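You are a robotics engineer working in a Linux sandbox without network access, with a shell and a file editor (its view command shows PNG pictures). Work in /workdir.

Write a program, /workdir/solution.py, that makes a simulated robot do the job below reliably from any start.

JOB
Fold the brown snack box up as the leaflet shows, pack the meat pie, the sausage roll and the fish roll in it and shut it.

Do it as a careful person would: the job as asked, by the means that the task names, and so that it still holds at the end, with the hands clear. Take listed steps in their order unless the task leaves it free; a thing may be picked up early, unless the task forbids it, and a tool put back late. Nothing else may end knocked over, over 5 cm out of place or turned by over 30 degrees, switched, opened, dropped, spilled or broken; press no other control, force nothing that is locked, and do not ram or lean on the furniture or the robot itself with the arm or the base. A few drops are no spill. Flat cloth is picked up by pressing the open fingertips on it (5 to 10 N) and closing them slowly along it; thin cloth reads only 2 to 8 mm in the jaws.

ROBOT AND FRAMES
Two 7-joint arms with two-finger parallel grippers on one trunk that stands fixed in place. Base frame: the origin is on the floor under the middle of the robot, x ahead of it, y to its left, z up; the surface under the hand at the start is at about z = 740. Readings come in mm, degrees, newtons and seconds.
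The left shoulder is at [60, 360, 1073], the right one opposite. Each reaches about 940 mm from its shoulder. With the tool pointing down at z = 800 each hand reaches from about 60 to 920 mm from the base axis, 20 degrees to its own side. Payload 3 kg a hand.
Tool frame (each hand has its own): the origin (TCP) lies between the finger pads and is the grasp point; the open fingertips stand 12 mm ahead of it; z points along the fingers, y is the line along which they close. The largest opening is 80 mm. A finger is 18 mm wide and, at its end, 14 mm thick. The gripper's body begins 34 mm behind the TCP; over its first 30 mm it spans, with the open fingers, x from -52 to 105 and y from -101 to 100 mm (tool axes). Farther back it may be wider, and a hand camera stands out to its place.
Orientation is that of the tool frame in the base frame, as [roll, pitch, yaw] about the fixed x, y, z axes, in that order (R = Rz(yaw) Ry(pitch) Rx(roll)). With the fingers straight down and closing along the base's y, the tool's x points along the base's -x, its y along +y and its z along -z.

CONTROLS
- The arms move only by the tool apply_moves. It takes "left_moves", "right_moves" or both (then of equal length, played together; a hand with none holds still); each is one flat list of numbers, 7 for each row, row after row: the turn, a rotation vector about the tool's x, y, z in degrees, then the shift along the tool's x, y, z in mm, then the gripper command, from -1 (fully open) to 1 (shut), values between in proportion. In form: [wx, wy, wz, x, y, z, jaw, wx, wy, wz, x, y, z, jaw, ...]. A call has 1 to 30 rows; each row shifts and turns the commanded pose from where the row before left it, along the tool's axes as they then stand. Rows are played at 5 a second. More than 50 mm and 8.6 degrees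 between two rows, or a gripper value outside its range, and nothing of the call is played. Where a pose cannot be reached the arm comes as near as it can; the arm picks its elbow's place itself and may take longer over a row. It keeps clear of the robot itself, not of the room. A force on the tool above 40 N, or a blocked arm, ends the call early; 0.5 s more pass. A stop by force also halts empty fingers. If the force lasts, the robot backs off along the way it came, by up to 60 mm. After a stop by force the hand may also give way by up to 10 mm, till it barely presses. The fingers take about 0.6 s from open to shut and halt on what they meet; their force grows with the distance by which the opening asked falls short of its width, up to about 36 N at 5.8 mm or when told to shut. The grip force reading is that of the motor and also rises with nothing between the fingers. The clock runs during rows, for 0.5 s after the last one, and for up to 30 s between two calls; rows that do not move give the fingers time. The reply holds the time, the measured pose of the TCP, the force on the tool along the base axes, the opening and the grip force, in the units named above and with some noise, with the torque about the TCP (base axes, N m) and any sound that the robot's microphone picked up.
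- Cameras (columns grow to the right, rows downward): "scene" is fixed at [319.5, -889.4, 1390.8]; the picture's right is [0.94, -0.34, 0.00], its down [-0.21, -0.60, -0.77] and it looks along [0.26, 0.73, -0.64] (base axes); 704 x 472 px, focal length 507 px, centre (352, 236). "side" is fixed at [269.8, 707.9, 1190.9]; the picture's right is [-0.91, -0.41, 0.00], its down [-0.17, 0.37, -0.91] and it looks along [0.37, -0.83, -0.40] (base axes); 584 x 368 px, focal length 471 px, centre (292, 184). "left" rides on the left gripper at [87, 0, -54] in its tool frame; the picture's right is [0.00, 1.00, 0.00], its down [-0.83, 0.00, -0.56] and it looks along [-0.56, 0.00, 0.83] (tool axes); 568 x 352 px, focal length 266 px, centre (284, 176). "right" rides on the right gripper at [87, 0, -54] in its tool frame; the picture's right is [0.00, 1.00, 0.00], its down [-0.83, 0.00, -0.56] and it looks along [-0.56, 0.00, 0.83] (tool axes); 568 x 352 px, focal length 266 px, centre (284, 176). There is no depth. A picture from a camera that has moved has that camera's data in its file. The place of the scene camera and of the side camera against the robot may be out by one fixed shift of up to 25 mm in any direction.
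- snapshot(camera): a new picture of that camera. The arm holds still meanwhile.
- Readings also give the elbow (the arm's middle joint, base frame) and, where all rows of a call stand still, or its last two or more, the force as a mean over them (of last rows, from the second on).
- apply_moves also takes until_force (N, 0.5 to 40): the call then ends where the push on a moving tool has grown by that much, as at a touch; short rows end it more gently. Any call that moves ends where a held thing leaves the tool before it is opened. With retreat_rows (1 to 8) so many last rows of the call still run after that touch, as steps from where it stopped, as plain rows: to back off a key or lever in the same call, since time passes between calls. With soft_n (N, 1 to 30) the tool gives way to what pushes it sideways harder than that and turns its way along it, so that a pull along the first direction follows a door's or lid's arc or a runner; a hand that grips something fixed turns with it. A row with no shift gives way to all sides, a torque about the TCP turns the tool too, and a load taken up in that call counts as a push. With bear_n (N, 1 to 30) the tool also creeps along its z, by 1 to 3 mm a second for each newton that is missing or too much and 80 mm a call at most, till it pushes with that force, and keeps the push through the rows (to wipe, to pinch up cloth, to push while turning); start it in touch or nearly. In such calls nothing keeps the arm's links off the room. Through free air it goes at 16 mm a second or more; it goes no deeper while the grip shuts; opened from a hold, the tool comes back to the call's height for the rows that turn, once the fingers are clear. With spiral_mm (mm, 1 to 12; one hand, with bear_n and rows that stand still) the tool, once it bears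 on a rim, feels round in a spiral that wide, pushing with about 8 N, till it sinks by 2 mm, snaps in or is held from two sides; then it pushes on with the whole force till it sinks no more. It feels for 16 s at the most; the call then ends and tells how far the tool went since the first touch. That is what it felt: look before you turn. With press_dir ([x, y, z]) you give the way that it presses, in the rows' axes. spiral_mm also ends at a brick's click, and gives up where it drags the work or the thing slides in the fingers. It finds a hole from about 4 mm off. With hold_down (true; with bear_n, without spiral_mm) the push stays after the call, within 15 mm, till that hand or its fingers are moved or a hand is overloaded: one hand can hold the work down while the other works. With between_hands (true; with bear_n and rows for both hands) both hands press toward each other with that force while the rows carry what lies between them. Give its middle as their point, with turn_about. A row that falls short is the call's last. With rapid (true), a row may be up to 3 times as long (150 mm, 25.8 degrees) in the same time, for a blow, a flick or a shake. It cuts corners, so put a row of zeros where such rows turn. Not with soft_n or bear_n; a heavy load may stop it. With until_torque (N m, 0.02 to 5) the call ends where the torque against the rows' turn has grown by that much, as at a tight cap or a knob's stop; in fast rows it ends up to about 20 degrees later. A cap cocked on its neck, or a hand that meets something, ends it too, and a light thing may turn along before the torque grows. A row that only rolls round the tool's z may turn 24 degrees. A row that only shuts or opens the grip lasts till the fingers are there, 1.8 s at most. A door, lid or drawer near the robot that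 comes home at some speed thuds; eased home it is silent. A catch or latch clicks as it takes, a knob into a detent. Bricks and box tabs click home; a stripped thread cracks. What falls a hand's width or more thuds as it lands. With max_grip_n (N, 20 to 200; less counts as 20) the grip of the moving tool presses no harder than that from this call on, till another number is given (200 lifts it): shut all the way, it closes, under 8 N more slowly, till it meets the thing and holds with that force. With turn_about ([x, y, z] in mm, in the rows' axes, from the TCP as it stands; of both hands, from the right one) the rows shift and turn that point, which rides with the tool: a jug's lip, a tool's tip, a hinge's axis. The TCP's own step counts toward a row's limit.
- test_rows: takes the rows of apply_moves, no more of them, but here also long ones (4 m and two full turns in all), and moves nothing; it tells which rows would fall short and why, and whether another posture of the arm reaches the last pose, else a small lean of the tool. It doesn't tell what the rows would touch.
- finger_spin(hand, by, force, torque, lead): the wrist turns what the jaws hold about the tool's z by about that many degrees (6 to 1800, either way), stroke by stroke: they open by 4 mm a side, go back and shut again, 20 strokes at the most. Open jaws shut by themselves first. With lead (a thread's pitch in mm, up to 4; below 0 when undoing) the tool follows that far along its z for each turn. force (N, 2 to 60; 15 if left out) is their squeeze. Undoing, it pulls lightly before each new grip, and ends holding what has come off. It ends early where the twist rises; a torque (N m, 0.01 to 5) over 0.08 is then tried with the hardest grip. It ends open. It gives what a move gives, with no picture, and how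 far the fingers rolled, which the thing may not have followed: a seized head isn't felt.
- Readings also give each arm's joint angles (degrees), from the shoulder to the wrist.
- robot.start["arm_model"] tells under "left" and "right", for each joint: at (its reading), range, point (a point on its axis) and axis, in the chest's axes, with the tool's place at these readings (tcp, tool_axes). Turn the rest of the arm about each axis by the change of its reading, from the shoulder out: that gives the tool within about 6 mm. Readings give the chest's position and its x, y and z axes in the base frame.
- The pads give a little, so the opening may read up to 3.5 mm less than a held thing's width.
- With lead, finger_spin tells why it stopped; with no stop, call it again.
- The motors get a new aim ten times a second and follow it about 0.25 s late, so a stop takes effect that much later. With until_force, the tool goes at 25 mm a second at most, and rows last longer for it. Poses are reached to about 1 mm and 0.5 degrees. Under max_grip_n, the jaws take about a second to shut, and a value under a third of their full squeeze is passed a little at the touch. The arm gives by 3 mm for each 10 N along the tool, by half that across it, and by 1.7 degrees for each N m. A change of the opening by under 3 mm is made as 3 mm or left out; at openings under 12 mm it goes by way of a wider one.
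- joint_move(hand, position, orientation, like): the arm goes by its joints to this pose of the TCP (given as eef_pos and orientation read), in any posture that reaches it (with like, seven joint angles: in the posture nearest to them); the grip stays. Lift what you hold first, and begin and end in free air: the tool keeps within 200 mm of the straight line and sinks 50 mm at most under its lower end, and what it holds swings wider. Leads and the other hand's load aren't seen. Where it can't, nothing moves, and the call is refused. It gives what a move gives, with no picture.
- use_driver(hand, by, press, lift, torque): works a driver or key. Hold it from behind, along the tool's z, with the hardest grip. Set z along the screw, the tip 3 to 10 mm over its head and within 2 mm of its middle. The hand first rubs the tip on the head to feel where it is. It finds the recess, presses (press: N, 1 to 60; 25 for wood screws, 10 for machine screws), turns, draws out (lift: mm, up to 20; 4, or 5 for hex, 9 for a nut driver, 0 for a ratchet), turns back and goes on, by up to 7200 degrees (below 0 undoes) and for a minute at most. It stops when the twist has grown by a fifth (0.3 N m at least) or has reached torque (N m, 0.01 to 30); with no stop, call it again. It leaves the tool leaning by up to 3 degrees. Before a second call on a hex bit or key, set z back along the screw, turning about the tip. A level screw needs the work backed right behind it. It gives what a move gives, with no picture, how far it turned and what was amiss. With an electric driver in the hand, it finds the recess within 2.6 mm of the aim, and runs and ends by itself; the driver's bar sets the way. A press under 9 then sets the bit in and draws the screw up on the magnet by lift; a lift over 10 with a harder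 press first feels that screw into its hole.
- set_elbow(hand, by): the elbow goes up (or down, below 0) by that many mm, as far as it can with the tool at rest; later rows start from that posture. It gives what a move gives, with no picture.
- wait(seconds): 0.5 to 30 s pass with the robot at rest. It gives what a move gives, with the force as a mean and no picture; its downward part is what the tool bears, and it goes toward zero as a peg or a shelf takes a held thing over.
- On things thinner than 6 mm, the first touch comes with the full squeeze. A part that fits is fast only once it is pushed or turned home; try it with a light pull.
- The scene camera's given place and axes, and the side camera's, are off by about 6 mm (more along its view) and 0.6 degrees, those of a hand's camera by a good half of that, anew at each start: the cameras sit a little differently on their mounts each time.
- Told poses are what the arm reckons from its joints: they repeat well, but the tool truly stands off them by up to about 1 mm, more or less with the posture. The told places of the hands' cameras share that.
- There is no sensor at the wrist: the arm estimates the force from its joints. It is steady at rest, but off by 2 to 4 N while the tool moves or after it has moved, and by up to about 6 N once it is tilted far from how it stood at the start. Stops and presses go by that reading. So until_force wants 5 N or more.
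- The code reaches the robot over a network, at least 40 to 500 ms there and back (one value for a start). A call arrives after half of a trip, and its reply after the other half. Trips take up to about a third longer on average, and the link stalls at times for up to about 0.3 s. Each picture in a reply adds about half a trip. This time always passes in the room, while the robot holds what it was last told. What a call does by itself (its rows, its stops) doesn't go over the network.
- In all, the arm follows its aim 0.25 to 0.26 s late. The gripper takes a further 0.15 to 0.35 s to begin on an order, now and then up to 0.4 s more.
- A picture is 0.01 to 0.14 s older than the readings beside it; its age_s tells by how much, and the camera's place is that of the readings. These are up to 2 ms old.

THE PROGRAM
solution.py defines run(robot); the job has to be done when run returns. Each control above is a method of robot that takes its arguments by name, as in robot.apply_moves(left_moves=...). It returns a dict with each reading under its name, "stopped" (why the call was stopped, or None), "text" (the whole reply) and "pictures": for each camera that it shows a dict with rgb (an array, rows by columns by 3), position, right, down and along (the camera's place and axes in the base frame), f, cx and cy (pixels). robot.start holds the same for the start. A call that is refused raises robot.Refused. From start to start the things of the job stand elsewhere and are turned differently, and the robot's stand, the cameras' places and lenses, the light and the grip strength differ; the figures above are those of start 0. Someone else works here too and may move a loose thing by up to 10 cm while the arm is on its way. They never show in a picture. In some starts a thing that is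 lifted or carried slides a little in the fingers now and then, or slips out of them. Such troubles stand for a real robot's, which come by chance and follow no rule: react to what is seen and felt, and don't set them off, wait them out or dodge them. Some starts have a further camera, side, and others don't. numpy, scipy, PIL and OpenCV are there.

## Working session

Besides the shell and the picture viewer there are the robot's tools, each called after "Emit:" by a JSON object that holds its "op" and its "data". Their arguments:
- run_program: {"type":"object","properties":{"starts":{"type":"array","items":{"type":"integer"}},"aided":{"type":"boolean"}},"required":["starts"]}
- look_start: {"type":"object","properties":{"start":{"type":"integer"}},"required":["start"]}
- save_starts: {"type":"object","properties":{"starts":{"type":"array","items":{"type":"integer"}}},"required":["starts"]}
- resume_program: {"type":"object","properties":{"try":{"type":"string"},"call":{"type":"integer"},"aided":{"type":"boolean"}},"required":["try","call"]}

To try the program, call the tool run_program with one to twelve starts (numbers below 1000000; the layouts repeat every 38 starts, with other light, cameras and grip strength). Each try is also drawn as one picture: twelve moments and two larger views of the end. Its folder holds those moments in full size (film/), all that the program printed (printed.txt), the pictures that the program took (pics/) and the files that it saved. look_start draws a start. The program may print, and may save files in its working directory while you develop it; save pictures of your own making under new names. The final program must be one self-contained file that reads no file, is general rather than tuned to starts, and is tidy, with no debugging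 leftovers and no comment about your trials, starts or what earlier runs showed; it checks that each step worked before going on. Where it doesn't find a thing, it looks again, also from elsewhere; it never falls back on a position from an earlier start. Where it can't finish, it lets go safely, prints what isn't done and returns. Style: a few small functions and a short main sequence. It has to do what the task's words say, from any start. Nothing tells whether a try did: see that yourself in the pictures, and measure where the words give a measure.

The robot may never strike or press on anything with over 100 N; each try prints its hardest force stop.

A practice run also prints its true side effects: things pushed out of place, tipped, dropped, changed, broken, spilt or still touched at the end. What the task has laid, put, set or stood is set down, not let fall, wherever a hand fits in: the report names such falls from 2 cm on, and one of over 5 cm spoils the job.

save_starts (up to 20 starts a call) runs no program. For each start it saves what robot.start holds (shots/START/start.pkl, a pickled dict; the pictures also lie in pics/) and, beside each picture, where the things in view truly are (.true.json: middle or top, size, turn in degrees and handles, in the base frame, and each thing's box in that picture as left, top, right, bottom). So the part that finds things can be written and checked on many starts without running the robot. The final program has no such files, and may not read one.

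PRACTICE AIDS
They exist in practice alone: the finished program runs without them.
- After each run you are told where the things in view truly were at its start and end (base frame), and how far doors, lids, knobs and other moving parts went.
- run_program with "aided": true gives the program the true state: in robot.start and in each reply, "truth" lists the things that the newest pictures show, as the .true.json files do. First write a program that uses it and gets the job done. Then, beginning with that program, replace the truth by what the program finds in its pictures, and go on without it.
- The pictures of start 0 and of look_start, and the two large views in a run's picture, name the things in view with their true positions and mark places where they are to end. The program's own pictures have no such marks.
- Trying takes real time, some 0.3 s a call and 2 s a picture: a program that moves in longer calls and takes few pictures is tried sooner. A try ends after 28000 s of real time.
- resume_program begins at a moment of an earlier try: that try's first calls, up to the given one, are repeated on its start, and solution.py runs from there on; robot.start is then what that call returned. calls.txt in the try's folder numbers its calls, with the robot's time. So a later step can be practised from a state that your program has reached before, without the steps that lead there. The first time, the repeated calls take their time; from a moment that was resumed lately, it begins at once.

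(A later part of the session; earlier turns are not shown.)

```bash
cd /workdir; ls; ls dev; ls runs | tail -15; cat dev/lib0.py dev/lib1.py
```

```text
dev
pics
runs
shots
solution.py
start0
e1.py
e10.py
e11.py
e12.py
e13.py
e14.py
e15.py
e16.py
e17.py
e18.py
e19.py
e2.py
e20.py
e21.py
e22.py
e23.py
e24.py
e25.py
e26.py
e27.py
e28.py
e29.py
e3.py
e30.py
e31.py
e32.py
e4.py
e5.py
e6.py
e7.py
e8.py
e9.py
edge.py
edge2.py
handprof.py
kin.py
l002.png
l004.png
l007.png
l009.png
l011.png
l014.png
l016.png
l018.png
l021.png
lay.py
lib0.py
lib1.py
lib2.py
m_a.png
m_b.png
m_c.png
mont.py
o014.png
o016.png
o018.png
o021.png
ortho.py
summ.py
t.png
t2.png
074_start18
075_start18
076_start18
077_start18
078_start18
079_start18
080_start18
081_start10
081_start16
081_start22
081_start27
081_start28
081_start34
081_start35
081_start5
import numpy as np, pickle, time
from scipy.spatial.transform import Rotation as Rot
np.set_printoptions(precision=1, suppress=True, linewidth=170)
DOWN = np.diag([-1., 1, -1])
CAM = np.array([87., 0, -54])
HANDS = ('left', 'right')
def rot(axis, deg):
    a = np.eye(3)['xyz'.index(axis)] if isinstance(axis, str) else np.array(axis, float)/np.linalg.norm(axis)
    return Rot.from_rotvec(a*np.radians(deg)).as_matrix()
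def jaw(mm): return float(np.clip(1-mm/40, -1, 1))
def cs(d): return np.cos(np.radians(d)), np.sin(np.radians(d))
class Bot:
    """poses are given in the box frame: (R, tip position, opening)"""
    def __init__(s, robot):
        s.robot = robot; s.r = robot.start
        s.open = {h: (0 if s.r[h+'_opening']<6 else round(s.r[h+'_opening'])) for h in HANDS}
        s.cmd = {h: s.meas(h) for h in HANDS}
        s.F = (np.eye(3), np.zeros(3)); s.T = {}; s.verbose = False; s.strict = True
    def frame(s, x, y, th): s.F = (rot('z', th), np.array([x, y, 740.]))
    def meas(s, h):
        return Rot.from_euler('xyz', s.r[h+'_orientation'], degrees=True).as_matrix(), np.array(s.r[h+'_eef_pos'], float)
    def local(s, R, p): return s.F[0].T @ R, s.F[0].T @ (p + 12*R[:,2] - s.F[1])
    def pose(s, h): return s.local(*s.cmd[h])
    def world(s, R, p):
        R = s.F[0] @ R
        return R, s.F[0] @ np.array(p, float) + s.F[1] - 12*R[:,2]
    def plan(s, ways, step, turn):
        cur = dict(s.cmd); op = dict(s.open); out = []
        for i in range(max(len(w) for w in ways.values())):
            seg = {}; n = 1
            for h, way in ways.items():
                w_ = way[min(i, len(way)-1)]
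                R1, p1 = s.world(w_[0], w_[1]); R0, p0 = cur[h]
                w = Rot.from_matrix(R0.T @ R1).as_rotvec()
                n = int(max(n, np.ceil(np.linalg.norm(p1-p0)/step-1e-6), np.ceil(np.degrees(np.linalg.norm(w))/turn-1e-6)))
                seg[h] = (R0, p0, w, p1, w_[2] if len(w_) > 2 else op[h]); cur[h] = (R1, p1); op[h] = seg[h][4]
            for k in range(1, n+1):
                out.append({h: (R0 @ Rot.from_rotvec(w*k/n).as_matrix(), p0+(p1-p0)*k/n, o) for h, (R0, p0, w, p1, o) in seg.items()})
        return out
    def rows(s, chunk):
        args = {}
        for h in chunk[0]:
            R0, p0 = s.cmd[h]; rows = []
            for c in chunk:
                R, p, o = c[h]
                rows += list(Rot.from_matrix(R0.T @ R).as_rotvec(degrees=True)) + list(R0.T @ (p-p0)) + [jaw(o)]
                R0, p0 = R, p
            args[h+'_moves'] = [float(v) for v in rows]
        return args
    def log(s, hs, tag=''):
        r = s.r
        extra = [l for l in r['text'].split('\n') if not l.startswith(('clock','left_','right_','chest','stops so')) and 'joints allow' not in l]
        o = f"[{r['clock']:.1f}] {tag}"
        for h in hs:
            p = s.local(*s.meas(h))[1]
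            o += f" {h[0].upper()} p{p} e{p-s.pose(h)[1]} F{s.F[0].T@np.array(r[h+'_force'])} op {r[h+'_opening']} {r[h+'_finger_force']}"
        print(o, *extra)
    def go(s, left=None, right=None, step=40, turn=8, tag='', **kw):
        ways = {h: ([w] if isinstance(w, tuple) else w) for h, w in (('left', left), ('right', right)) if w is not None}
        plan = s.plan(ways, step, turn)
        for i in range(0, len(plan), 30):
            chunk = plan[i:i+30]
            s.r = s.robot.apply_moves(**s.rows(chunk), **kw)
            t = s.r['text']; bad = False
            for h in ways:
                s.cmd[h] = chunk[-1][h][:2]; s.open[h] = chunk[-1][h][2]
            if s.r['stopped'] or 'hand out of reach' in t or 'bear_n' in kw or 'soft_n' in kw or 'now the measured' in t:
                s.cmd = {h: s.meas(h) for h in HANDS}; bad = True
            if bad: break
        if bad or s.verbose or 'heard' in t or 'click' in t: s.log(ways, tag)
        if bad and s.strict: raise SystemExit
        return s.r
    def test(s, left=None, right=None):
        ways = {h: ([w] if isinstance(w, tuple) else w) for h, w in (('left', left), ('right', right)) if w is not None}
        r = s.robot.test_rows(**s.rows(s.plan(ways, 1e4, 1e4)))
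        print('TEST', r['text'])
    def still(s, h, n=3, op=None, **kw):
        R, p = s.pose(h)
        return s.go(**{h: [(R, p, s.open[h] if op is None else op)]*n}, **kw)
    def truth(s, *cams):
        T = {}
        for c in cams or ('scene',):
            for t in s.robot.snapshot(camera=c).get('truth', []): T[t['name'].replace('brown snack box ', '')] = t
        s.T.update(T)
        print('    T', {''.join(w[0] for w in k.split()): t['now'] for k, t in T.items() if 'now' in t and abs(t['now']) > 0.6}, [T['brown snack box'][k] for k in ('centre','yaw','tilt')] if 'brown snack box' in T else None)
        return T
    def reframe(s):
        T = s.T; c = np.array(T['brown snack box']['centre'][:2]); s.frame(c[0], c[1], T['brown snack box']['yaw']-180)
def tool(yaw=0, rx=0, ry=0): return rot('x', rx) @ rot('y', ry) @ rot('z', yaw) @ DOWN
def trueframe(b, T=None):
    T = T or {t['name'].replace('brown snack box ', ''): t for t in b.robot.start['truth']}
    c = np.array(T['brown snack box']['centre'][:2], float)
    ref = {'lid': (0,-241.3), 'back wall': (0,-123.3), 'front wall': (0,123.4), 'right side': (-118.1,0), 'left side': (118.1,0), 'lid flap': (0,-354.6), 'inner wall': (0,182.6)}
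    piv = {'back wall': (0,-96.5), 'front wall': (0,96.5), 'right side': (-91.5,0), 'left side': (91.5,0)}
    A = [(0,0)]; B = [c]
    for k, v in piv.items():
        if k in T: A.append(v); B.append(T[k]['pivot'][:2])
    if 'lid' in T and abs(T['lid']['now'])<3 and abs(T.get('back wall',{'now':0})['now'])<3: A.append(ref['lid']); B.append(T['lid']['centre'][:2])
    A = np.array(A, float); B = np.array(B, float); a = A-A.mean(0); bb = B-B.mean(0)
    th = np.degrees(np.arctan2((a[:,0]*bb[:,1]-a[:,1]*bb[:,0]).sum(), (a*bb).sum())) if len(A) > 2 else (T['brown snack box']['yaw'])%360-180
    o = B.mean(0) - rot('z', th)[:2,:2] @ A.mean(0)
    b.frame(o[0], o[1], th); print('frame', o, round(th,1))
class Crease:
    """frame on a crease: X points out over the flat panel, Z up"""
    def __init__(s, x, y, psi): s.o = np.array([x, y, 0.]); s.Q = rot('z', psi); s.psi = psi
    def at(s, yaw, lean, p, *g):
        # yaw in the box frame; lean>0 tips the tool's top outward
        return (s.Q @ rot('y', lean) @ s.Q.T @ tool(yaw), s.o + s.Q @ np.array(p, float), *g)
def pinch(b, h, C, yaw, L, t0, a, tmax=27, press=7):
    def P(tau, g, xin, z=2.7):
        c, s_ = cs(tau); k = g/2+10
        return C.at(yaw, -tau, [xin + k*c, 0, z + k*s_], g)
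    g0 = min(80, L + a - 10 + 7)
    b.go(**{h: P(t0, g0, -a, 20)})
    b.go(**{h: P(t0, g0, -a, 6)}, step=5)
    b.go(**{h: P(t0, g0, -a, 2.7-press)}, step=0.8)
    R, p = b.pose(h)
    g1 = L + a - 10 - 4
    b.go(**{h: [(R, p, g) for g in np.repeat(np.linspace(g0, g1, 4)[1:], 2)]})
    x1 = -a + (g0-g1)/2
    way = []
    for t in np.arange(3, tmax+1, 3):
        c, s_ = cs(t); d = a*(1-c) + L - np.sqrt(L*L-(a*s_)**2)
        g = g1 - 3*np.ceil(d/3-0.2)
        way.append(P(t, g, x1, 2.7-press))
    b.go(**{h: way}); b.truth(h)
    R, p = b.pose(h)
    b.go(**{h: [(R, p+[0,0,15])]}, step=3)
    b.go(**{h: P(0, g0, -a, 60)})
class Edge:
    """a crease with its frame: X out over the flat panel, Y along the crease, Z up"""
    def __init__(s, x, y, psi, yaw, L):
        s.o = np.array([x, y, 0.]); s.Q = rot('z', psi); s.yaw = yaw; s.L = L
    def put(s, x, z, lean=0, roll=0, psi=0, side=0, g=0, y=0, lead=9):
        R = rot('y', lean) @ rot('x', roll) @ rot('z', psi); k = side*(g/2+7)
        p = np.array([x, y+k, z]) - R @ np.array([-lead, k, 0])
        return s.Q @ R @ s.Q.T @ tool(s.yaw), s.o + s.Q @ p, g
    def on(s, phi, lean, bite, **kw):
        """finger side against the panel at angle phi, the tip corner `bite` below its edge"""
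        c, sn = cs(phi); e = np.array([s.L*c + 1.35*sn, 1.35 + s.L*sn - 1.35*c])
        a, b_ = cs(max(phi, 90-lean))
        return s.put(e[0]-bite*a, e[1]-bite*b_, lean, **kw)
def hold(b, h, R, x, y, press=9, g=0):
    b.go(**{h: [(R, [x, y, 70], g), (R, [x, y, 8], g)]})
    b.go(**{h: (R, [x, y, 4.5-press], g)}, step=0.8)
def walk(b, h, E, g=40, bite=3, show=True):
    L = E.L
    b.go(**{h: [E.put(L+6, 50, 0, -1, 4, 1, g), E.put(L+6, 4, 0, -1, 4, 1, g)]})
    b.go(**{h: [E.put(L+4, -1.5, 0, -1, 4, 1, g), E.put(L-bite, -1.5, 0, -1, 4, 1, g)]}, step=0.8)
    b.go(**{h: E.put(L-bite, 7, 0, 7, 4, 1, g)}, step=2)
    if show: b.truth(h)
    b.go(**{h: E.put(L-bite-0.5, 0.5, 0, 7, -4, -1, g)}, step=2, turn=3)
    if show: b.truth(h)
def look(b, *cams):
    for c in cams:
        for t in b.robot.snapshot(camera=c).get('truth', []):
            b.T[t['name'].replace('brown snack box ', '')] = t
def ang(b, name, cam):
    look(b, cam); return b.T[name]['now']
def show(b, tag, *cams):
    look(b, *cams); B = b.T['brown snack box']
    print(f"[{b.r['clock']:.0f}]", tag, ' '.join(f"{''.join(w[0] for w in k.split())}={t['now']:.0f}" for k, t in b.T.items() if 'now' in t and abs(t['now']) > 1), B['centre'], B['yaw'], B['tilt'])
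def refresh(b):
    b.T = {}; look(b, 'scene', 'side', 'left', 'right'); trueframe(b, b.T)
def pry(b, h, E, bite=7, top=45, lean=-3):
    L = E.L
    b.go(**{h: [E.put(L+4, 30, lean, lead=14), E.put(L+4, 3, lean, lead=14)]})
    b.go(**{h: E.put(L+4, -1.5, lean, lead=14)}, step=0.8)
    z = b.local(*b.meas(h))[1][2] - b.pose(h)[1][2] - 1.5
    b.go(**{h: [E.put(L+4, z-0.3, lean, lead=14), E.put(L-bite, z-0.3, lean, lead=14)]}, step=0.8)
    b.go(**{h: [E.put((L-bite)*cs(a)[0], z+(L-bite)*cs(a)[1], lean, lead=14) for a in np.arange(3, top+1, 3)]}, step=3)
    b.log([h]); show(b, 'pried', h)
    b.go(**{h: [E.put((L-2)*cs(a)[0], z+(L-2)*cs(a)[1], lean, lead=14) for a in np.arange(top-8, 20, -8)]+[E.put(L+12, 25, lean, lead=14), E.put(L+20, 60, lean, lead=14)]}, step=8)
def sweep(b, h, E, top):
    b.go(**{h: [E.put(E.L+15, 50, 25), E.put(E.L+12, 9, 25)]})
    b.go(**{h: [E.on(a, 25, 7 if a < 30 else 10) for a in list(range(15, top, 5))+[top]]}, step=5)
    b.log([h]); show(b, 'swept', h)
    b.go(**{h: [E.on(a, 25, 10) for a in range(top-8, top-50, -8)]+[E.put(30, 90, 25)]}, step=12)
    show(b, 'rest', h)
def lift(b, h, dz=70):
    R, p = b.pose(h); b.go(**{h: [(R, p+[0, 0, 10]), (R, p+[0, 0, dz])]}, step=20)
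def ear(b, h, sx, sy, yaw, top=118):
    """vertical hinge at (91.5 sx, 93.2 sy)"""
    def P(a, r=42, z=22, off=14):
        c, s_ = cs(a); d = np.array([-sx*s_, sy*c]); n = np.array([sx*c, sy*s_])
        p = np.array([91.5*sx, 93.2*sy]) + r*d + off*n
        return (tool(yaw), [p[0], p[1], z], 0)
    b.go(**{h: [P(0, z=90, off=30), P(0, off=30)]})
    b.go(**{h: [P(a) for a in list(range(0, top, 8))+[top]]}, step=8)
    show(b, 'ear', h)
    b.go(**{h: [P(a) for a in range(top-12, top-50, -12)]+[P(top-50, z=90)]}, step=20)
```

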